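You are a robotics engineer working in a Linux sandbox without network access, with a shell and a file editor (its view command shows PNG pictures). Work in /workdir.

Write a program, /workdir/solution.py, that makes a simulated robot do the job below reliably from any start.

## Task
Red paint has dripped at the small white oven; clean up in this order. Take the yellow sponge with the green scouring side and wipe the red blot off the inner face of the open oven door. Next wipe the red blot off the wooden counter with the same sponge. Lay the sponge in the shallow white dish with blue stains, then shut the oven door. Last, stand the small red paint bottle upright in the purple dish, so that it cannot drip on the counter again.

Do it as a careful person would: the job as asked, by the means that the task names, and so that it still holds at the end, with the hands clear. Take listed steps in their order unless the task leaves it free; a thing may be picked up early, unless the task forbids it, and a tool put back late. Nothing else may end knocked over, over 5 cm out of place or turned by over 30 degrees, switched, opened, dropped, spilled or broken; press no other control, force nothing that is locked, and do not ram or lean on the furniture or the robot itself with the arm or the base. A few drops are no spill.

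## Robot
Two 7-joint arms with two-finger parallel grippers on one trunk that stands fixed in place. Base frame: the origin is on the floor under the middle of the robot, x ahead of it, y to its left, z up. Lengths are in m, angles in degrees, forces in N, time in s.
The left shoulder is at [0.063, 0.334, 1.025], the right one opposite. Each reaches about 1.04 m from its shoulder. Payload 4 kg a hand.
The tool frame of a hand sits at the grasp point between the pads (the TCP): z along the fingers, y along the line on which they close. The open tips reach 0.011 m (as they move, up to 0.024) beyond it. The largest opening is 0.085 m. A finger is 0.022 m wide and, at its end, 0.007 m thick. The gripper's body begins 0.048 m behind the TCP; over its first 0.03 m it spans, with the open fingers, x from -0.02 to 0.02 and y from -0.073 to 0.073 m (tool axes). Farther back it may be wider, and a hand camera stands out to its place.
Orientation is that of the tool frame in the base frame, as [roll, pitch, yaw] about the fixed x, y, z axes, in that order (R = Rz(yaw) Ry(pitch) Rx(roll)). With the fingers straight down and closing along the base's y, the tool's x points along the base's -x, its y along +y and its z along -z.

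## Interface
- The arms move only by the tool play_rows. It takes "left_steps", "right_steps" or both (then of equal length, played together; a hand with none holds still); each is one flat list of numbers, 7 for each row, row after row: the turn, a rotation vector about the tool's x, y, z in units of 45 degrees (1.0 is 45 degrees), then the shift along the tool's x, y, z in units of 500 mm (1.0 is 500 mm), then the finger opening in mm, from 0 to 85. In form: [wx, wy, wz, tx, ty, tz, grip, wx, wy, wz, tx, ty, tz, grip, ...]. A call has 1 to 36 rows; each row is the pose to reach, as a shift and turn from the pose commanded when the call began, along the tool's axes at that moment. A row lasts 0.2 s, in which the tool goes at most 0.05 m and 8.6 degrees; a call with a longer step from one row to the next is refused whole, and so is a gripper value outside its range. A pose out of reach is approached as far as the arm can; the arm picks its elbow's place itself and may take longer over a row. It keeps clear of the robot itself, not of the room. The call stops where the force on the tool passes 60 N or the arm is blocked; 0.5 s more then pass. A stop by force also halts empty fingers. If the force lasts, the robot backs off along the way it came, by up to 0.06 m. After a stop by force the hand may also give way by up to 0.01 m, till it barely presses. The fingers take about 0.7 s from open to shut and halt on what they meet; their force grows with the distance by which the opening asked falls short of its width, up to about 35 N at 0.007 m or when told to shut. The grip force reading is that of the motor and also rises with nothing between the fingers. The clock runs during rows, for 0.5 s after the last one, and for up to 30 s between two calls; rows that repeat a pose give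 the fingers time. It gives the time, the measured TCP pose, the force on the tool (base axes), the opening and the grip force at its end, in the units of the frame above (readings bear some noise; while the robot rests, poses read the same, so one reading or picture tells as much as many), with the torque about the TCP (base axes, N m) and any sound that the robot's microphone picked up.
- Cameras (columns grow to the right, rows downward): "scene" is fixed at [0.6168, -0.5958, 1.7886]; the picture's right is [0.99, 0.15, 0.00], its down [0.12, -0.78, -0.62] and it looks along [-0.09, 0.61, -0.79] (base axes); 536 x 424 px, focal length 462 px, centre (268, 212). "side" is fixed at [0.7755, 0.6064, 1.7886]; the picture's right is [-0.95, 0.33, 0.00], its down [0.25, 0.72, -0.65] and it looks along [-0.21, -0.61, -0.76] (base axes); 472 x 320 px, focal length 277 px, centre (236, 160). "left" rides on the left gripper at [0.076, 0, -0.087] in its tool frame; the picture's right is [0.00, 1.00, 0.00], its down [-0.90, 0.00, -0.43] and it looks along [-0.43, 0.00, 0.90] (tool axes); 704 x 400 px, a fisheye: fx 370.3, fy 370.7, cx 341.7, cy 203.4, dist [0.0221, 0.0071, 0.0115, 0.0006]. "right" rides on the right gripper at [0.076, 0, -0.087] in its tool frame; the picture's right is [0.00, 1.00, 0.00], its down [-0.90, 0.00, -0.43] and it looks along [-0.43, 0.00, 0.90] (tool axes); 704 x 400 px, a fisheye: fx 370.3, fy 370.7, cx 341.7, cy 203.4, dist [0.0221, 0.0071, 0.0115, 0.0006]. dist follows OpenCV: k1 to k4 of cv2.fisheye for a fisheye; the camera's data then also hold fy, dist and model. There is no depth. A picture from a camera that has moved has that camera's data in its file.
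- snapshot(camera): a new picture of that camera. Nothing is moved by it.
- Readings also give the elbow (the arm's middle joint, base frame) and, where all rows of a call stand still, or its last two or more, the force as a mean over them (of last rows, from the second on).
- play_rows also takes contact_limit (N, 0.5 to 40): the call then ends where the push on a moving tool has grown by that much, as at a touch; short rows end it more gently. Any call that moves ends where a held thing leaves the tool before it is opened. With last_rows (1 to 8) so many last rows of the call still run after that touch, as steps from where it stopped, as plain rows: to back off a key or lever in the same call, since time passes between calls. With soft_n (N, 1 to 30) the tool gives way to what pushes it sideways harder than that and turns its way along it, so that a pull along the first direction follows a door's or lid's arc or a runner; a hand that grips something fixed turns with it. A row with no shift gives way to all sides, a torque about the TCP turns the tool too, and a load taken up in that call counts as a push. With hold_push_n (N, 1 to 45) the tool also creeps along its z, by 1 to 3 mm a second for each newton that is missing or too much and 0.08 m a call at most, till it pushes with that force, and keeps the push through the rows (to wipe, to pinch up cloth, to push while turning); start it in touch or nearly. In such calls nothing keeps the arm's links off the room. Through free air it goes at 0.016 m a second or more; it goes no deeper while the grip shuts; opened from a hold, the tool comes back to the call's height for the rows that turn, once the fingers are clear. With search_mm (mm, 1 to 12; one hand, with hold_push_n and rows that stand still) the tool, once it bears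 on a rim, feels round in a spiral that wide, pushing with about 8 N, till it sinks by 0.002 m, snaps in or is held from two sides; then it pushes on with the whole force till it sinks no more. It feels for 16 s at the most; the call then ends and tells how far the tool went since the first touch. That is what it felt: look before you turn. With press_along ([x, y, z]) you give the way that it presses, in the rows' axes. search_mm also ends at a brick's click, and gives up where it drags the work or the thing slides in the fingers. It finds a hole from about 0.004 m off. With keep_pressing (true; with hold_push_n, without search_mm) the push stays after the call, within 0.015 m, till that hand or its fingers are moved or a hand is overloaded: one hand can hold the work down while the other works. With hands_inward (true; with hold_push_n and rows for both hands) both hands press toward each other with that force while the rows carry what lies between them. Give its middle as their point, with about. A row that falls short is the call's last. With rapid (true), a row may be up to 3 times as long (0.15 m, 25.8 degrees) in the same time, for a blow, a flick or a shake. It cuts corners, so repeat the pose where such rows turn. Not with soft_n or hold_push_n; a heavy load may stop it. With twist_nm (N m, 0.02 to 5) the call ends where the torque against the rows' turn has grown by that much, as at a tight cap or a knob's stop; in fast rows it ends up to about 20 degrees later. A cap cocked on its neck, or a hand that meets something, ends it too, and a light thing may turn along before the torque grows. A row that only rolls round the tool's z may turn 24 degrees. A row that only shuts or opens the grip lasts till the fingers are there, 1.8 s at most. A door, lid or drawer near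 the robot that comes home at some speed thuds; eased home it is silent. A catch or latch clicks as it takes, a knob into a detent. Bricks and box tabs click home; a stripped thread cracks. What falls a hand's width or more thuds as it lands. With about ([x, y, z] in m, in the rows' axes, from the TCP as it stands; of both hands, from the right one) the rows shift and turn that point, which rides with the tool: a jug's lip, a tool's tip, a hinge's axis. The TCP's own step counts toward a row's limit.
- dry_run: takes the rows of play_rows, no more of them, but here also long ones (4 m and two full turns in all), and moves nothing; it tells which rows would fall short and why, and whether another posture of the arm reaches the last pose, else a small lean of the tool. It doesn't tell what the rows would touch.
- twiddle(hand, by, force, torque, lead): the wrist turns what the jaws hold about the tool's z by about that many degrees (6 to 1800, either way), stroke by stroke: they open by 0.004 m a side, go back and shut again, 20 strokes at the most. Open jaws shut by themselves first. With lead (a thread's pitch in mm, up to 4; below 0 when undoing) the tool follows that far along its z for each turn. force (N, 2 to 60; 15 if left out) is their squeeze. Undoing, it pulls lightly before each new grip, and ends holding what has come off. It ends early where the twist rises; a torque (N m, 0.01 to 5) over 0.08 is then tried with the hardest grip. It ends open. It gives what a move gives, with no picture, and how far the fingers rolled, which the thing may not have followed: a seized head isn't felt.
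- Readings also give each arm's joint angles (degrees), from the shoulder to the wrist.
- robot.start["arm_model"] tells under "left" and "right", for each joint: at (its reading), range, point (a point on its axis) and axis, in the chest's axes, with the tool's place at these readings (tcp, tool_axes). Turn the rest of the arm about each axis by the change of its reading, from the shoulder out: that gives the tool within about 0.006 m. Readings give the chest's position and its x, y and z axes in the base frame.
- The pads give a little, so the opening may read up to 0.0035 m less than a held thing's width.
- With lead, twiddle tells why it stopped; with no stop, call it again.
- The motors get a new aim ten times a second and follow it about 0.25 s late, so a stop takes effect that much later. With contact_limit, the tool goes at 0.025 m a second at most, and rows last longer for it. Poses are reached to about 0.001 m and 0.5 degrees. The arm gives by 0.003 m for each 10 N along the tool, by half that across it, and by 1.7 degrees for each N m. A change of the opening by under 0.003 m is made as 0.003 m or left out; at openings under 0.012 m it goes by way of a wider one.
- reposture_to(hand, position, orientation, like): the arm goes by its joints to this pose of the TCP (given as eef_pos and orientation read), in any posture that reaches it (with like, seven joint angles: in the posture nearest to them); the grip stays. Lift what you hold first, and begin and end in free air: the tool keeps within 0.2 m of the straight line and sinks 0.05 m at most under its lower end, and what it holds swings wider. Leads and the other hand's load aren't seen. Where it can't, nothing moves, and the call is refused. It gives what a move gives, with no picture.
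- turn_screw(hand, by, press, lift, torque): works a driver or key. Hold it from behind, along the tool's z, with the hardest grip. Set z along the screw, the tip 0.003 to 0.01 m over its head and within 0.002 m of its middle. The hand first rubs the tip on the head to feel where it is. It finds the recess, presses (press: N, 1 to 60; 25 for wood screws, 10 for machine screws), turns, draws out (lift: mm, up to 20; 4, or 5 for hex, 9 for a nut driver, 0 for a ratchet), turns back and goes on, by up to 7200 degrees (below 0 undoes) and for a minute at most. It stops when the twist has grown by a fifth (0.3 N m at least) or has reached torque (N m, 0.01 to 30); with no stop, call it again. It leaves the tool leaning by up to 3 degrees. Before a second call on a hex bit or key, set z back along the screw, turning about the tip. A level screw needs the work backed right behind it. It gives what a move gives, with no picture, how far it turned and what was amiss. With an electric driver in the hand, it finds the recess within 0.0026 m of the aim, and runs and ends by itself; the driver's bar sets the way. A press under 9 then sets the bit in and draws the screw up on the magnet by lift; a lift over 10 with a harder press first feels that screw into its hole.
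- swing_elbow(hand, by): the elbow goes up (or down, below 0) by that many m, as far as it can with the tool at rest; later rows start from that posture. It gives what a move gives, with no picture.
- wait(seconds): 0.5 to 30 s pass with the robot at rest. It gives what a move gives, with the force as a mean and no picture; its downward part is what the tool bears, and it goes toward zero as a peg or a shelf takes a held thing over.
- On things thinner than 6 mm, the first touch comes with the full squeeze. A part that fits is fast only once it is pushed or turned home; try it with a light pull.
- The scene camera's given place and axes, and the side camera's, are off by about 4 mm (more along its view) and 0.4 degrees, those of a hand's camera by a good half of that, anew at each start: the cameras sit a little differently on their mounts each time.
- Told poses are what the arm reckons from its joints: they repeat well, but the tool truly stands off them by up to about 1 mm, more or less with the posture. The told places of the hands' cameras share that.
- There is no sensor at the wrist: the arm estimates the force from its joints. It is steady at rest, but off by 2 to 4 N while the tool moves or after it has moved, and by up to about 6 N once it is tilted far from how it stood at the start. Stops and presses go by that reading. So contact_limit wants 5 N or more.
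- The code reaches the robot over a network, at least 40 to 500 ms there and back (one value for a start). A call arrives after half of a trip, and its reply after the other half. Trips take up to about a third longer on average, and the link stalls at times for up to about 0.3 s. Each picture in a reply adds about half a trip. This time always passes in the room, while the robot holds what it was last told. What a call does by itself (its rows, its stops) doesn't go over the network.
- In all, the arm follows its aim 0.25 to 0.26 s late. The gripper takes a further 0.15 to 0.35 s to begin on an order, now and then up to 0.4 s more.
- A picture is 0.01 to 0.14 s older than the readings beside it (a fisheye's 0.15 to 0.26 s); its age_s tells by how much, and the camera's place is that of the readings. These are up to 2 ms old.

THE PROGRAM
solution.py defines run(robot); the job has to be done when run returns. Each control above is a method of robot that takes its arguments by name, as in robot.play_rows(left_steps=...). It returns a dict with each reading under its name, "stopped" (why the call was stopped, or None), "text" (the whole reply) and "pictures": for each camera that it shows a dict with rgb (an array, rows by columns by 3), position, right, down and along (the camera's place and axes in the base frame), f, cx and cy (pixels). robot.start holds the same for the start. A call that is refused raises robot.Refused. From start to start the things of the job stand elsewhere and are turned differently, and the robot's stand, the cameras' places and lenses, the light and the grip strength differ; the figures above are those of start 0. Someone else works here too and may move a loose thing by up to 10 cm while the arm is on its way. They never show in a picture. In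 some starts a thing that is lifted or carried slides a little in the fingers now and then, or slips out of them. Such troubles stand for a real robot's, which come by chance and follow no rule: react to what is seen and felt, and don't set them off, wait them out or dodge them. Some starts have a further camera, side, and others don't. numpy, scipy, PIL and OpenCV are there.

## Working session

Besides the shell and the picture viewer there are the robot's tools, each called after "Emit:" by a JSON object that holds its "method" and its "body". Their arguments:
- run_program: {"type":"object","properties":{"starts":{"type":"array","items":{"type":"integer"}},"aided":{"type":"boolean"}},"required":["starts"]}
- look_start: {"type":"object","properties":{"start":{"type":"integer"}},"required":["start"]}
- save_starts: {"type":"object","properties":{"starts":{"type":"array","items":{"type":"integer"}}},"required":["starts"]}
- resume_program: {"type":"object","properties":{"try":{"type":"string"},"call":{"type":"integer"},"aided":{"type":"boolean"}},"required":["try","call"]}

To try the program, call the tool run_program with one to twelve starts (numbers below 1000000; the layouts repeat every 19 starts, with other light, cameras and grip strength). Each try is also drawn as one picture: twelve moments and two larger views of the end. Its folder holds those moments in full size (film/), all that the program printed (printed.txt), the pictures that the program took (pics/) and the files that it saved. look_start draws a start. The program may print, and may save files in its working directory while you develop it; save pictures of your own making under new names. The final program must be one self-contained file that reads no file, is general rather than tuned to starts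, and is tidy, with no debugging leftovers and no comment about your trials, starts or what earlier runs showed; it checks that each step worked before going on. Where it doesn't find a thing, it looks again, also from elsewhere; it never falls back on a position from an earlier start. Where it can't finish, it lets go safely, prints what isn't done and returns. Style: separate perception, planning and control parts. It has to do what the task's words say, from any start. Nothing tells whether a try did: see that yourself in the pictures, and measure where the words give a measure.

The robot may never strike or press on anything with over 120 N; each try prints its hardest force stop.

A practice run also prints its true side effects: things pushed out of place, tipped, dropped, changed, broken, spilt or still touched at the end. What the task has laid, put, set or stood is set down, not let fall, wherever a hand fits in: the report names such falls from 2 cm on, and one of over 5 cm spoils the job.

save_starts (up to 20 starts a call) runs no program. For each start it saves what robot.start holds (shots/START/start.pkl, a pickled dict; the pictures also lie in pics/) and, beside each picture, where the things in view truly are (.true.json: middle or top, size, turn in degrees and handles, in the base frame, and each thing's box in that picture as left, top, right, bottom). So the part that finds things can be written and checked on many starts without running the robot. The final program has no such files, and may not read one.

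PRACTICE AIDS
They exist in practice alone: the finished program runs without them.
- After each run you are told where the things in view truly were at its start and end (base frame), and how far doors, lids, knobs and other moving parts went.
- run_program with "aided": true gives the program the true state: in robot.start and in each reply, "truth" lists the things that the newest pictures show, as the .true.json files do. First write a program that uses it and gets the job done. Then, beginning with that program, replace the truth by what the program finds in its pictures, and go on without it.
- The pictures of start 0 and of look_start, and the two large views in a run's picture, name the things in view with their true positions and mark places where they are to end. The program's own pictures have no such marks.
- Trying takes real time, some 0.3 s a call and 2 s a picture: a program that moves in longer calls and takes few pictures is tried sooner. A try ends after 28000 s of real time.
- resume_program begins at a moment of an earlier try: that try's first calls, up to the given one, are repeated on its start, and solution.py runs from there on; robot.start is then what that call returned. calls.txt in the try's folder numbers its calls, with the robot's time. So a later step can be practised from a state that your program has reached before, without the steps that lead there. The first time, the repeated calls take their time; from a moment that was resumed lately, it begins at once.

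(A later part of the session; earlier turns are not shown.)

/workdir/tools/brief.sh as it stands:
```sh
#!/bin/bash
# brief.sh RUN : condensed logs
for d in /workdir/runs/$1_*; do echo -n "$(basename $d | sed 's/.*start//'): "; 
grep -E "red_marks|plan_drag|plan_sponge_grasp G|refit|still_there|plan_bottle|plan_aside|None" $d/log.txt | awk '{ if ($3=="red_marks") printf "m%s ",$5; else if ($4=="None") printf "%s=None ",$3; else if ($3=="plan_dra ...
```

Emit:
{"method": "run_program", "body": {"starts": [46,47,48,56,58,59,60,62,63,74], "aided": true}}

```text
start 46: the program ran to its end; ended at 283 s after 107 calls; force stops 0; side effects: none; picture: runs/015_start46/film.png
truly, at the start (base frame, m): sponge middle [0.564, -0.165, 0.916]; mixing dish middle [0.77, -0.1, 0.91], turned 0.0 degrees; clay oven door middle [0.667, -0.361, 0.938], turned to 82.7 degrees (shut 0.0, open 88.0); separated paint bottle middle [0.527, 0.232, 0.949], turned -172.0 degrees; bead sorting dish middle [0.694, 0.106, 0.918], turned -178.0 degrees
truly, at the end (base frame, m): sponge middle [0.77, -0.099, 0.924]; mixing dish middle [0.77, -0.1, 0.91], turned 0.0 degrees; clay oven door middle [0.787, -0.361, 1.043], turned to -0.0 degrees (shut 0.0, open 88.0); separated paint bottle middle [0.694, 0.104, 0.953], turned -174.0 degrees; bead sorting dish middle [0.694, 0.106, 0.918], turned -178.0 degrees; sealed bead barrel middle [0.61, 0.36, 0.95], turned 0.0 degrees; lump of clay middle [0.579, 0.478, 0.914]; lump of clay middle [0.672, 0.477, 0.916]; bead tumbler start key middle [0.85, 0.22, 1.012], slid to -0.0 (shut 0.0, open 0.003); bead tumbler front roller middle [0.846, 0.33, 0.94], turned to 0.0 degrees (shut 0.0, open 360.0); clay star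 middle [0.924, -0.374, 1.169], turned 40.0 degrees; separated paint bottle middle [0.6, 0.67, 0.949], turned -90.0 degrees
truly, parts that move: clay oven door turns from 0 (shut) to 88 (open) degrees: 82.7 at the start, -0 to 82.7 on the way, -0 at the end; bead tumbler start key slides from 0 (shut) to 3 (open) mm: -0 at the start, -0 to -0 on the way, -0 at the end; bead tumbler front roller turns from 0 (shut) to 360 (open) degrees: 0 at the start, 0 to 0 on the way, 0 at the end; clay scale tare button slides from 0 (shut) to 2 (open) mm: -0 at the start, -0 to -0 on the way, -0 at the end; gift bows drawer slides from 0 (shut) to 350 (open) mm: 0 at the start, 0 to 0 on the way, 0 at the end; clay oven timer dial turns from 0 (shut) to 270 (open) degrees: -0 at the start, -0 to -0 on the way, -0 at the end; clay oven temperature dial turns from 0 (shut) to 270 (open) degrees: -0 at the start, -0 to -0 on the way, -0 at the end; bead tumbler rear roller turns from 0 (shut) to 360 (open) degrees: 0 at the start, 0 to 0 on the way, 0 at the end
Done: look over the counter.
Done: wipe the oven door.
Done: wipe the counter.
Done: lay the sponge in the white dish.
Done: shut the oven door.
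Done: stand the paint bottle in the purple dish.

start 47: the program ran to its end; ended at 277 s after 111 calls; force stops 0; side effects: none; picture: runs/015_start47/film.png
truly, at the start (base frame, m): sponge middle [0.556, -0.114, 0.916]; mixing dish middle [0.746, -0.051, 0.91], turned 87.0 degrees; clay oven door middle [0.667, -0.311, 0.938], turned to 82.7 degrees (shut 0.0, open 88.0); separated paint bottle middle [0.54, 0.224, 0.949], turned 118.0 degrees; bead sorting dish middle [0.692, 0.192, 0.918], turned 158.0 degrees
truly, at the end (base frame, m): sponge middle [0.748, -0.051, 0.923]; mixing dish middle [0.747, -0.051, 0.91], turned 88.0 degrees; clay oven door middle [0.787, -0.311, 1.043], turned to -0.0 degrees (shut 0.0, open 88.0); separated paint bottle middle [0.694, 0.189, 0.953], turned 119.0 degrees; bead sorting dish middle [0.692, 0.192, 0.918], turned 158.0 degrees; sealed bead barrel middle [0.61, 0.41, 0.95], turned 0.0 degrees; lump of clay middle [0.579, 0.528, 0.914]; bead tumbler start key middle [0.85, 0.27, 1.012], slid to -0.0 (shut 0.0, open 0.003); lump of clay middle [0.672, 0.527, 0.916]; clay star middle [0.924, -0.324, 1.169], turned 40.0 degrees; bead tumbler front roller middle [0.846, 0.38, 0.94], turned to 0.0 degrees (shut 0.0, open 360.0); clay star middle [0.925, -0.373, 1.169], turned 0.0 degrees; clay oven temperature dial middle [0.773, -0.532, 1.092], turned to -0.0 degrees (shut 0.0, open 270.0); bead tumbler middle [0.88, 0.343, 0.955], turned -90.0 degrees; baking tile middle [0.95, -0.35, 1.163], turned 0.0 degrees
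truly, parts that move: clay oven door turns from 0 (shut) to 88 (open) degrees: 82.7 at the start, -0 to 82.7 on the way, -0 at the end; bead tumbler start key slides from 0 (shut) to 3 (open) mm: -0 at the start, -0 to -0 on the way, -0 at the end; bead tumbler front roller turns from 0 (shut) to 360 (open) degrees: 0 at the start, 0 to 0 on the way, 0 at the end; clay oven temperature dial turns from 0 (shut) to 270 (open) degrees: -0 at the start, -0 to -0 on the way, -0 at the end; clay scale tare button slides from 0 (shut) to 2 (open) mm: -0 at the start, -0 to -0 on the way, -0 at the end; gift bows drawer slides from 0 (shut) to 350 (open) mm: 0 at the start, 0 to 0 on the way, 0 at the end; clay oven timer dial turns from 0 (shut) to 270 (open) degrees: -0 at the start, -0 to -0 on the way, -0 at the end; bead tumbler rear roller turns from 0 (shut) to 360 (open) degrees: 0 at the start, 0 to 0 on the way, 0 at the end
Done: look over the counter.
Done: wipe the oven door.
Done: wipe the counter.
Done: lay the sponge in the white dish.
Done: shut the oven door.
Done: stand the paint bottle in the purple dish.

start 48: the program ran to its end; ended at 230 s after 88 calls; force stops 0; side effects: none; picture: runs/015_start48/film.png
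truly, at the start (base frame, m): sponge middle [0.61, -0.132, 0.916]; mixing dish middle [0.77, -0.1, 0.91], turned 0.0 degrees; clay oven door middle [0.667, -0.361, 0.938], turned to 82.7 degrees (shut 0.0, open 88.0); separated paint bottle middle [0.75, 0.331, 0.949], turned -177.0 degrees; bead sorting dish middle [0.678, 0.161, 0.918], turned -36.0 degrees
truly, at the end (base frame, m): sponge middle [0.771, -0.1, 0.924]; mixing dish middle [0.769, -0.1, 0.91], turned 0.0 degrees; clay oven door middle [0.787, -0.361, 1.043], turned to -0.0 degrees (shut 0.0, open 88.0); separated paint bottle middle [0.678, 0.161, 0.953], turned -177.0 degrees; bead sorting dish middle [0.678, 0.161, 0.918], turned -36.0 degrees; sealed bead barrel middle [0.61, 0.36, 0.95], turned 0.0 degrees; lump of clay middle [0.579, 0.478, 0.914]; lump of clay middle [0.672, 0.477, 0.916]; bead tumbler start key middle [0.85, 0.22, 1.012], slid to -0.0 (shut 0.0, open 0.003); bead tumbler front roller middle [0.846, 0.33, 0.94], turned to 0.0 degrees (shut 0.0, open 360.0); clay star middle [0.924, -0.374, 1.169], turned 40.0 degrees; separated paint bottle middle [0.6, 0.67, 0.949], turned -90.0 degrees
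truly, parts that move: clay oven door turns from 0 (shut) to 88 (open) degrees: 82.7 at the start, -0 to 82.7 on the way, -0 at the end; bead tumbler start key slides from 0 (shut) to 3 (open) mm: -0 at the start, -0 to -0 on the way, -0 at the end; bead tumbler front roller turns from 0 (shut) to 360 (open) degrees: 0 at the start, 0 to 0 on the way, 0 at the end; clay scale tare button slides from 0 (shut) to 2 (open) mm: -0 at the start, -0 to -0 on the way, -0 at the end; clay oven timer dial turns from 0 (shut) to 270 (open) degrees: -0 at the start, -0 to -0 on the way, -0 at the end; clay oven temperature dial turns from 0 (shut) to 270 (open) degrees: 0 at the start, 0 to 0 on the way, 0 at the end; bead tumbler rear roller turns from 0 (shut) to 360 (open) degrees: 0 at the start, 0 to 0 on the way, 0 at the end; paint shaker start key slides from 0 (shut) to 3 (open) mm: -0 at the start, -0 to -0 on the way, -0 at the end
Done: look over the counter.
Done: wipe the oven door.
Done: wipe the counter.
Done: lay the sponge in the white dish.
Done: shut the oven door.
Done: stand the paint bottle in the purple dish.

start 56: the program ran to its end; ended at 217 s after 78 calls; force stops 0; side effects: none; picture: runs/015_start56/film.png
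truly, at the start (base frame, m): sponge middle [0.564, -0.109, 0.916]; mixing dish middle [0.748, 0.003, 0.91], turned 169.0 degrees; clay oven door middle [0.667, -0.311, 0.938], turned to 82.7 degrees (shut 0.0, open 88.0); separated paint bottle middle [0.577, 0.306, 0.949], turned 95.0 degrees; bead sorting dish middle [0.703, 0.262, 0.918], turned -119.0 degrees
truly, at the end (base frame, m): sponge middle [0.753, 0.008, 0.923]; mixing dish middle [0.752, 0.005, 0.91], turned 168.0 degrees; clay oven door middle [0.787, -0.311, 1.043], turned to -0.0 degrees (shut 0.0, open 88.0); separated paint bottle middle [0.704, 0.265, 0.953], turned 95.0 degrees; bead sorting dish middle [0.703, 0.262, 0.918], turned -119.0 degrees; sealed bead barrel middle [0.61, 0.41, 0.95], turned 0.0 degrees; lump of clay middle [0.579, 0.528, 0.914]; bead tumbler start key middle [0.85, 0.27, 1.012], slid to -0.0 (shut 0.0, open 0.003); lump of clay middle [0.672, 0.527, 0.916]; clay star middle [0.924, -0.324, 1.169], turned 40.0 degrees; bead tumbler front roller middle [0.846, 0.38, 0.94], turned to 0.0 degrees (shut 0.0, open 360.0); clay star middle [0.925, -0.373, 1.169], turned 0.0 degrees; clay oven temperature dial middle [0.773, -0.532, 1.092], turned to -0.0 degrees (shut 0.0, open 270.0); bead tumbler middle [0.88, 0.343, 0.955], turned -90.0 degrees; baking tile middle [0.95, -0.35, 1.163], turned 0.0 degrees
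truly, parts that move: clay oven door turns from 0 (shut) to 88 (open) degrees: 82.7 at the start, -0 to 82.7 on the way, -0 at the end; bead tumbler start key slides from 0 (shut) to 3 (open) mm: -0 at the start, -0 to -0 on the way, -0 at the end; bead tumbler front roller turns from 0 (shut) to 360 (open) degrees: 0 at the start, 0 to 0 on the way, 0 at the end; clay oven temperature dial turns from 0 (shut) to 270 (open) degrees: -0 at the start, -0 to -0 on the way, -0 at the end; clay scale tare button slides from 0 (shut) to 2 (open) mm: -0 at the start, -0 to -0 on the way, -0 at the end; gift bows drawer slides from 0 (shut) to 350 (open) mm: 0 at the start, 0 to 0 on the way, 0 at the end; clay oven timer dial turns from 0 (shut) to 270 (open) degrees: -0 at the start, -0 to -0 on the way, -0 at the end; bead tumbler rear roller turns from 0 (shut) to 360 (open) degrees: 0 at the start, 0 to 0 on the way, 0 at the end
Done: look over the counter.
Done: wipe the oven door.
Done: wipe the counter.
Done: lay the sponge in the white dish.
Done: shut the oven door.
Done: stand the paint bottle in the purple dish.

start 58: the program ran to its end; ended at 280 s after 105 calls; force stops 0; side effects: none; picture: runs/015_start58/film.png
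truly, at the start (base frame, m): sponge middle [0.581, -0.093, 0.916]; mixing dish middle [0.74, -0.011, 0.91], turned -179.0 degrees; clay oven door middle [0.667, -0.311, 0.938], turned to 82.7 degrees (shut 0.0, open 88.0); separated paint bottle middle [0.624, 0.177, 0.949], turned -125.0 degrees; bead sorting dish middle [0.735, 0.217, 0.918], turned 89.0 degrees
truly, at the end (base frame, m): sponge middle [0.751, -0.023, 0.923]; mixing dish middle [0.75, -0.024, 0.91], turned -166.0 degrees; clay oven door middle [0.787, -0.311, 1.043], turned to -0.0 degrees (shut 0.0, open 88.0); separated paint bottle middle [0.734, 0.221, 0.953], turned -125.0 degrees; bead sorting dish middle [0.735, 0.217, 0.918], turned 89.0 degrees; sealed bead barrel middle [0.61, 0.41, 0.95], turned 0.0 degrees; lump of clay middle [0.579, 0.528, 0.914]; bead tumbler start key middle [0.85, 0.27, 1.012], slid to -0.0 (shut 0.0, open 0.003); lump of clay middle [0.672, 0.527, 0.916]; clay star middle [0.924, -0.324, 1.169], turned 40.0 degrees; bead tumbler front roller middle [0.846, 0.38, 0.94], turned to 0.0 degrees (shut 0.0, open 360.0); clay star middle [0.925, -0.373, 1.169], turned 0.0 degrees; clay oven temperature dial middle [0.773, -0.532, 1.092], turned to 0.0 degrees (shut 0.0, open 270.0); bead tumbler middle [0.88, 0.343, 0.955], turned -90.0 degrees; baking tile middle [0.95, -0.35, 1.163], turned 0.0 degrees
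truly, parts that move: clay oven door turns from 0 (shut) to 88 (open) degrees: 82.7 at the start, -0 to 82.7 on the way, -0 at the end; bead tumbler start key slides from 0 (shut) to 3 (open) mm: -0 at the start, -0 to -0 on the way, -0 at the end; bead tumbler front roller turns from 0 (shut) to 360 (open) degrees: 0 at the start, 0 to 0 on the way, 0 at the end; clay oven temperature dial turns from 0 (shut) to 270 (open) degrees: 0 at the start, 0 to 0 on the way, 0 at the end; clay scale tare button slides from 0 (shut) to 2 (open) mm: -0 at the start, -0 to -0 on the way, -0 at the end; clay oven timer dial turns from 0 (shut) to 270 (open) degrees: -0 at the start, -0 to -0 on the way, -0 at the end; bead tumbler rear roller turns from 0 (shut) to 360 (open) degrees: 0 at the start, 0 to 0 on the way, 0 at the end; paint shaker start key slides from 0 (shut) to 3 (open) mm: -0 at the start, -0 to -0 on the way, -0 at the end
Done: look over the counter.
Done: wipe the oven door.
Done: wipe the counter.
Starting over: the white dish has been moved.
Done: lay the sponge in the white dish.
Done: shut the oven door.
Done: stand the paint bottle in the purple dish.

start 59: the program ran to its end; ended at 215 s after 91 calls; force stops 0; side effects: none; picture: runs/015_start59/film.png
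truly, at the start (base frame, m): sponge middle [0.616, -0.045, 0.916]; mixing dish middle [0.77, 0.0, 0.91], turned 0.0 degrees; clay oven door middle [0.667, -0.261, 0.938], turned to 82.7 degrees (shut 0.0, open 88.0); separated paint bottle middle [0.626, 0.368, 0.949], turned -14.0 degrees; bead sorting dish middle [0.714, 0.22, 0.918], turned 108.0 degrees
truly, at the end (base frame, m): sponge middle [0.771, 0.002, 0.924]; mixing dish middle [0.77, 0.0, 0.91], turned 0.0 degrees; clay oven door middle [0.787, -0.261, 1.043], turned to -0.0 degrees (shut 0.0, open 88.0); separated paint bottle middle [0.714, 0.218, 0.953], turned -15.0 degrees; bead sorting dish middle [0.714, 0.22, 0.918], turned 108.0 degrees; sealed bead barrel middle [0.61, 0.46, 0.95], turned 0.0 degrees; bead tumbler start key middle [0.85, 0.32, 1.012], slid to -0.0 (shut 0.0, open 0.003); lump of clay middle [0.579, 0.578, 0.914]; clay star middle [0.924, -0.274, 1.169], turned 40.0 degrees; clay oven temperature dial middle [0.773, -0.482, 1.092], turned to -0.0 degrees (shut 0.0, open 270.0); clay star middle [0.925, -0.323, 1.169], turned 0.0 degrees; lump of clay middle [0.672, 0.577, 0.916]; bead tumbler front roller middle [0.846, 0.43, 0.94], turned to 0.0 degrees (shut 0.0, open 360.0); baking tile middle [0.95, -0.3, 1.163], turned 0.0 degrees; bead tumbler middle [0.88, 0.393, 0.955], turned -90.0 degrees; clay oven timer dial middle [0.773, -0.482, 0.994], turned to -0.0 degrees (shut 0.0, open 270.0)
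truly, parts that move: clay oven door turns from 0 (shut) to 88 (open) degrees: 82.7 at the start, -0 to 82.7 on the way, -0 at the end; bead tumbler start key slides from 0 (shut) to 3 (open) mm: -0 at the start, -0 to -0 on the way, -0 at the end; bead tumbler front roller turns from 0 (shut) to 360 (open) degrees: 0 at the start, 0 to 0 on the way, 0 at the end; clay oven temperature dial turns from 0 (shut) to 270 (open) degrees: -0 at the start, -0 to -0 on the way, -0 at the end; clay oven timer dial turns from 0 (shut) to 270 (open) degrees: -0 at the start, -0 to -0 on the way, -0 at the end; clay scale tare button slides from 0 (shut) to 2 (open) mm: -0 at the start, -0 to -0 on the way, -0 at the end; bead tumbler rear roller turns from 0 (shut) to 360 (open) degrees: 0 at the start, 0 to 0 on the way, 0 at the end; paint shaker start key slides from 0 (shut) to 3 (open) mm: -0 at the start, -0 to -0 on the way, -0 at the end
Done: look over the counter.
Done: wipe the oven door.
Done: wipe the counter.
Done: lay the sponge in the white dish.
Done: shut the oven door.
Done: stand the paint bottle in the purple dish.

start 60: the program ran to its end; ended at 215 s after 87 calls; force stops 0; side effects: none; picture: runs/015_start60/film.png
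truly, at the start (base frame, m): sponge middle [0.588, -0.041, 0.916]; mixing dish middle [0.77, 0.0, 0.91], turned 0.0 degrees; clay oven door middle [0.667, -0.261, 0.938], turned to 82.7 degrees (shut 0.0, open 88.0); separated paint bottle middle [0.733, 0.481, 0.949], turned -60.0 degrees; bead sorting dish middle [0.744, 0.188, 0.918], turned 95.0 degrees
truly, at the end (base frame, m): sponge middle [0.767, -0.001, 0.924]; mixing dish middle [0.767, 0.0, 0.91], turned 1.0 degrees; clay oven door middle [0.787, -0.261, 1.043], turned to -0.0 degrees (shut 0.0, open 88.0); separated paint bottle middle [0.744, 0.192, 0.953], turned -58.0 degrees; bead sorting dish middle [0.744, 0.188, 0.918], turned 95.0 degrees; sealed bead barrel middle [0.61, 0.46, 0.95], turned 0.0 degrees; bead tumbler start key middle [0.85, 0.32, 1.012], slid to -0.0 (shut 0.0, open 0.003); lump of clay middle [0.579, 0.578, 0.914]; clay star middle [0.924, -0.274, 1.169], turned 40.0 degrees; clay oven temperature dial middle [0.773, -0.482, 1.092], turned to -0.0 degrees (shut 0.0, open 270.0); clay star middle [0.925, -0.323, 1.169], turned 0.0 degrees; lump of clay middle [0.672, 0.577, 0.916]; baking tile middle [0.95, -0.3, 1.163], turned 0.0 degrees; bead tumbler front roller middle [0.846, 0.43, 0.94], turned to 0.0 degrees (shut 0.0, open 360.0); bead tumbler middle [0.88, 0.393, 0.955], turned -90.0 degrees; clay oven timer dial middle [0.773, -0.482, 0.994], turned to -0.0 degrees (shut 0.0, open 270.0)
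truly, parts that move: clay oven door turns from 0 (shut) to 88 (open) degrees: 82.7 at the start, -0 to 82.7 on the way, -0 at the end; bead tumbler start key slides from 0 (shut) to 3 (open) mm: -0 at the start, -0 to -0 on the way, -0 at the end; bead tumbler front roller turns from 0 (shut) to 360 (open) degrees: 0 at the start, 0 to 0 on the way, 0 at the end; clay oven temperature dial turns from 0 (shut) to 270 (open) degrees: -0 at the start, -0 to -0 on the way, -0 at the end; clay oven timer dial turns from 0 (shut) to 270 (open) degrees: -0 at the start, -0 to -0 on the way, -0 at the end; clay scale tare button slides from 0 (shut) to 2 (open) mm: -0 at the start, -0 to -0 on the way, -0 at the end; paint shaker start key slides from 0 (shut) to 3 (open) mm: -0 at the start, -0 to -0 on the way, -0 at the end; bead tumbler rear roller turns from 0 (shut) to 360 (open) degrees: 0 at the start, 0 to 0 on the way, 0 at the end
Done: look over the counter.
Done: wipe the oven door.
Done: wipe the counter.
Done: lay the sponge in the white dish.
Done: shut the oven door.
Done: stand the paint bottle in the purple dish.

start 62: the program ran to its end; ended at 195 s after 86 calls; force stops 0; side effects: none; picture: runs/015_start62/film.png
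truly, at the start (base frame, m): sponge middle [0.634, -0.088, 0.916]; mixing dish middle [0.77, -0.05, 0.91], turned 0.0 degrees; clay oven door middle [0.667, -0.311, 0.938], turned to 82.7 degrees (shut 0.0, open 88.0); separated paint bottle middle [0.727, 0.308, 0.949], turned -12.0 degrees; bead sorting dish middle [0.751, 0.1, 0.918], turned 83.0 degrees
truly, at the end (base frame, m): sponge middle [0.771, -0.047, 0.924]; mixing dish middle [0.77, -0.05, 0.91], turned 0.0 degrees; clay oven door middle [0.787, -0.311, 1.043], turned to -0.0 degrees (shut 0.0, open 88.0); separated paint bottle middle [0.748, 0.107, 0.953], turned -12.0 degrees; bead sorting dish middle [0.751, 0.1, 0.918], turned 83.0 degrees; sealed bead barrel middle [0.61, 0.41, 0.95], turned 0.0 degrees; lump of clay middle [0.579, 0.528, 0.914]; bead tumbler start key middle [0.85, 0.27, 1.012], slid to -0.0 (shut 0.0, open 0.003); lump of clay middle [0.672, 0.527, 0.916]; clay star middle [0.924, -0.324, 1.169], turned 40.0 degrees; bead tumbler front roller middle [0.846, 0.38, 0.94], turned to 0.0 degrees (shut 0.0, open 360.0); clay star middle [0.925, -0.373, 1.169], turned 0.0 degrees; bead tumbler middle [0.88, 0.343, 0.955], turned -90.0 degrees; clay oven temperature dial middle [0.773, -0.532, 1.092], turned to 0.0 degrees (shut 0.0, open 270.0); baking tile middle [0.95, -0.35, 1.163], turned 0.0 degrees
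truly, parts that move: clay oven door turns from 0 (shut) to 88 (open) degrees: 82.7 at the start, -0 to 82.7 on the way, -0 at the end; bead tumbler start key slides from 0 (shut) to 3 (open) mm: -0 at the start, -0 to -0 on the way, -0 at the end; bead tumbler front roller turns from 0 (shut) to 360 (open) degrees: 0 at the start, 0 to 0 on the way, 0 at the end; clay oven temperature dial turns from 0 (shut) to 270 (open) degrees: 0 at the start, 0 to 0 on the way, 0 at the end; clay scale tare button slides from 0 (shut) to 2 (open) mm: -0 at the start, -0 to -0 on the way, -0 at the end; clay oven timer dial turns from 0 (shut) to 270 (open) degrees: -0 at the start, -0 to -0 on the way, -0 at the end; bead tumbler rear roller turns from 0 (shut) to 360 (open) degrees: 0 at the start, 0 to 0 on the way, 0 at the end; paint shaker start key slides from 0 (shut) to 3 (open) mm: -0 at the start, -0 to -0 on the way, -0 at the end
Done: look over the counter.
Done: wipe the oven door.
Done: wipe the counter.
Done: lay the sponge in the white dish.
Done: shut the oven door.
Done: stand the paint bottle in the purple dish.

start 63: the program ran to its end; ended at 319 s after 118 calls; force stops 0; side effects: none; picture: runs/015_start63/film.png
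truly, at the start (base frame, m): sponge middle [0.638, -0.073, 0.916]; mixing dish middle [0.77, -0.05, 0.91], turned 0.0 degrees; clay oven door middle [0.667, -0.311, 0.938], turned to 82.7 degrees (shut 0.0, open 88.0); separated paint bottle middle [0.695, 0.093, 0.949], turned -128.0 degrees; bead sorting dish middle [0.688, 0.225, 0.918], turned -93.0 degrees
truly, at the end (base frame, m): sponge middle [0.768, -0.049, 0.924]; mixing dish middle [0.769, -0.05, 0.91], turned 0.0 degrees; clay oven door middle [0.787, -0.311, 1.043], turned to -0.0 degrees (shut 0.0, open 88.0); separated paint bottle middle [0.69, 0.224, 0.953], turned 111.0 degrees; bead sorting dish middle [0.688, 0.225, 0.918], turned -93.0 degrees; sealed bead barrel middle [0.61, 0.41, 0.95], turned 0.0 degrees; lump of clay middle [0.579, 0.528, 0.914]; bead tumbler start key middle [0.85, 0.27, 1.012], slid to -0.0 (shut 0.0, open 0.003); lump of clay middle [0.672, 0.527, 0.916]; clay star middle [0.924, -0.324, 1.169], turned 40.0 degrees; bead tumbler front roller middle [0.846, 0.38, 0.94], turned to 0.0 degrees (shut 0.0, open 360.0); clay star middle [0.925, -0.373, 1.169], turned 0.0 degrees; clay oven temperature dial middle [0.773, -0.532, 1.092], turned to -0.0 degrees (shut 0.0, open 270.0); bead tumbler middle [0.88, 0.343, 0.955], turned -90.0 degrees; baking tile middle [0.95, -0.35, 1.163], turned 0.0 degrees
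truly, parts that move: clay oven door turns from 0 (shut) to 88 (open) degrees: 82.7 at the start, -0 to 82.7 on the way, -0 at the end; bead tumbler start key slides from 0 (shut) to 3 (open) mm: -0 at the start, -0 to -0 on the way, -0 at the end; bead tumbler front roller turns from 0 (shut) to 360 (open) degrees: 0 at the start, 0 to 0 on the way, 0 at the end; clay oven temperature dial turns from 0 (shut) to 270 (open) degrees: -0 at the start, -0 to -0 on the way, -0 at the end; clay scale tare button slides from 0 (shut) to 2 (open) mm: -0 at the start, -0 to -0 on the way, -0 at the end; gift bows drawer slides from 0 (shut) to 350 (open) mm: 0 at the start, 0 to 0 on the way, 0 at the end; clay oven timer dial turns from 0 (shut) to 270 (open) degrees: -0 at the start, -0 to -0 on the way, -0 at the end; bead tumbler rear roller turns from 0 (shut) to 360 (open) degrees: 0 at the start, 0 to 0 on the way, 0 at the end
Done: look over the counter.
Done: wipe the oven door.
Done: wipe the counter.
Done: lay the sponge in the white dish.
Done: shut the oven door.
Done: stand the paint bottle in the purple dish.

start 74: the program ran to its end; ended at 202 s after 83 calls; force stops 0; side effects: none; picture: runs/015_start74/film.png
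truly, at the start (base frame, m): sponge middle [0.568, -0.044, 0.916]; mixing dish middle [0.77, 0.0, 0.91], turned 0.0 degrees; clay oven door middle [0.667, -0.261, 0.938], turned to 82.7 degrees (shut 0.0, open 88.0); separated paint bottle middle [0.711, 0.473, 0.949], turned -7.0 degrees; bead sorting dish middle [0.686, 0.246, 0.918], turned 94.0 degrees
truly, at the end (base frame, m): sponge middle [0.771, 0.001, 0.924]; mixing dish middle [0.769, 0.0, 0.91], turned 0.0 degrees; clay oven door middle [0.787, -0.261, 1.043], turned to -0.0 degrees (shut 0.0, open 88.0); separated paint bottle middle [0.687, 0.246, 0.953], turned -7.0 degrees; bead sorting dish middle [0.686, 0.246, 0.918], turned 94.0 degrees; sealed bead barrel middle [0.61, 0.46, 0.95], turned 0.0 degrees; bead tumbler start key middle [0.85, 0.32, 1.012], slid to -0.0 (shut 0.0, open 0.003); lump of clay middle [0.579, 0.578, 0.914]; clay star middle [0.924, -0.274, 1.169], turned 40.0 degrees; clay oven temperature dial middle [0.773, -0.482, 1.092], turned to 0.0 degrees (shut 0.0, open 270.0); clay star middle [0.925, -0.323, 1.169], turned 0.0 degrees; lump of clay middle [0.672, 0.577, 0.916]; bead tumbler front roller middle [0.846, 0.43, 0.94], turned to 0.0 degrees (shut 0.0, open 360.0); baking tile middle [0.95, -0.3, 1.163], turned 0.0 degrees; bead tumbler middle [0.88, 0.393, 0.955], turned -90.0 degrees; clay oven timer dial middle [0.773, -0.482, 0.994], turned to -0.0 degrees (shut 0.0, open 270.0)
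truly, parts that move: clay oven door turns from 0 (shut) to 88 (open) degrees: 82.7 at the start, -0 to 82.7 on the way, -0 at the end; bead tumbler start key slides from 0 (shut) to 3 (open) mm: -0 at the start, -0 to -0 on the way, -0 at the end; bead tumbler front roller turns from 0 (shut) to 360 (open) degrees: 0 at the start, 0 to 0 on the way, 0 at the end; clay oven temperature dial turns from 0 (shut) to 270 (open) degrees: 0 at the start, 0 to 0 on the way, 0 at the end; clay oven timer dial turns from 0 (shut) to 270 (open) degrees: -0 at the start, -0 to -0 on the way, -0 at the end; clay scale tare button slides from 0 (shut) to 2 (open) mm: -0 at the start, -0 to -0 on the way, -0 at the end; gift bows drawer slides from 0 (shut) to 350 (open) mm: 0 at the start, 0 to 0 on the way, 0 at the end; paint shaker start key slides from 0 (shut) to 3 (open) mm: -0 at the start, -0 to -0 on the way, -0 at the end
Done: look over the counter.
Done: wipe the oven door.
Done: wipe the counter.
Done: lay the sponge in the white dish.
Done: shut the oven door.
Done: stand the paint bottle in the purple dish.
```

```bash
cd /workdir && tools/brief.sh 015 | head -300
```

```text
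46: plan_sponge_grasp=None DRAG G[h-1 l30 0.012] G[h0 l30 0.013] m3116 m86 m0 m1368 m246 m32 m31 m0 find_door=None B[h-10 l30 0.059] maxgain 0.06
47: plan_sponge_grasp=None DRAG G[h-5 l30 0.012] G[h-6 l30 0.011] m3357 m137 m40 m0 m1472 m224 m26 m0 there0.48 find_door=None B[h-10 l30 0.084] maxgain 0.08
48: plan_sponge_grasp=None DRAG G[h-25 l30 0.020] G[h-24 l30 0.020] m2557 m1894 m0 m1389 m10 m0 find_door=None B[h-10 l20 0.032] maxgain 0.10
56: G[h266 l30 0.021] G[h267 l30 0.023] m3490 m149 m0 m1626 m0 find_door=None B[h10 l30 0.025] maxgain 0.09
58: plan_sponge_grasp=None DRAG G[h13 l20 0.011] G[h8 l30 0.009] m3153 m0 m1316 m118 m95 m88 m0 there0.33 B[h-30 l30 0.022] maxgain 0.03
59: find_blot=None find_blot=None find_blot=None plan_sponge_grasp=None DRAG G[h-73 l20 0.027] G[h-71 l30 0.025] m2907 m109 m14 m1257 m0 find_door=None B[h60 l30 0.020] maxgain 0.08
60: plan_sponge_grasp=None DRAG G[h22 l20 0.011] G[h23 l20 0.012] m3269 m109 m0 m1504 m0 B[h-10 l20 0.024] maxgain 0.05
62: plan_sponge_grasp=None DRAG G[h-31 l30 0.021] G[h-30 l30 0.017] m2549 m35 m0 m1422 m0 find_door=None B[h-10 l30 0.028] maxgain 0.05
63: G[h-7 l20 0.008] G[h-6 l20 0.008] m2810 m34 m0 m1373 m157 m34 m37 m10 m68 m0 find_door=None B[h50 l30 0.020] maxgain 0.11
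74: find_door=None G[h-26 l50 0.007] G[h-25 l50 0.007] m2820 m0 m1482 m56 m0 there0.30 find_door=None B[h-10 l10 0.026] maxgain 0.05
```

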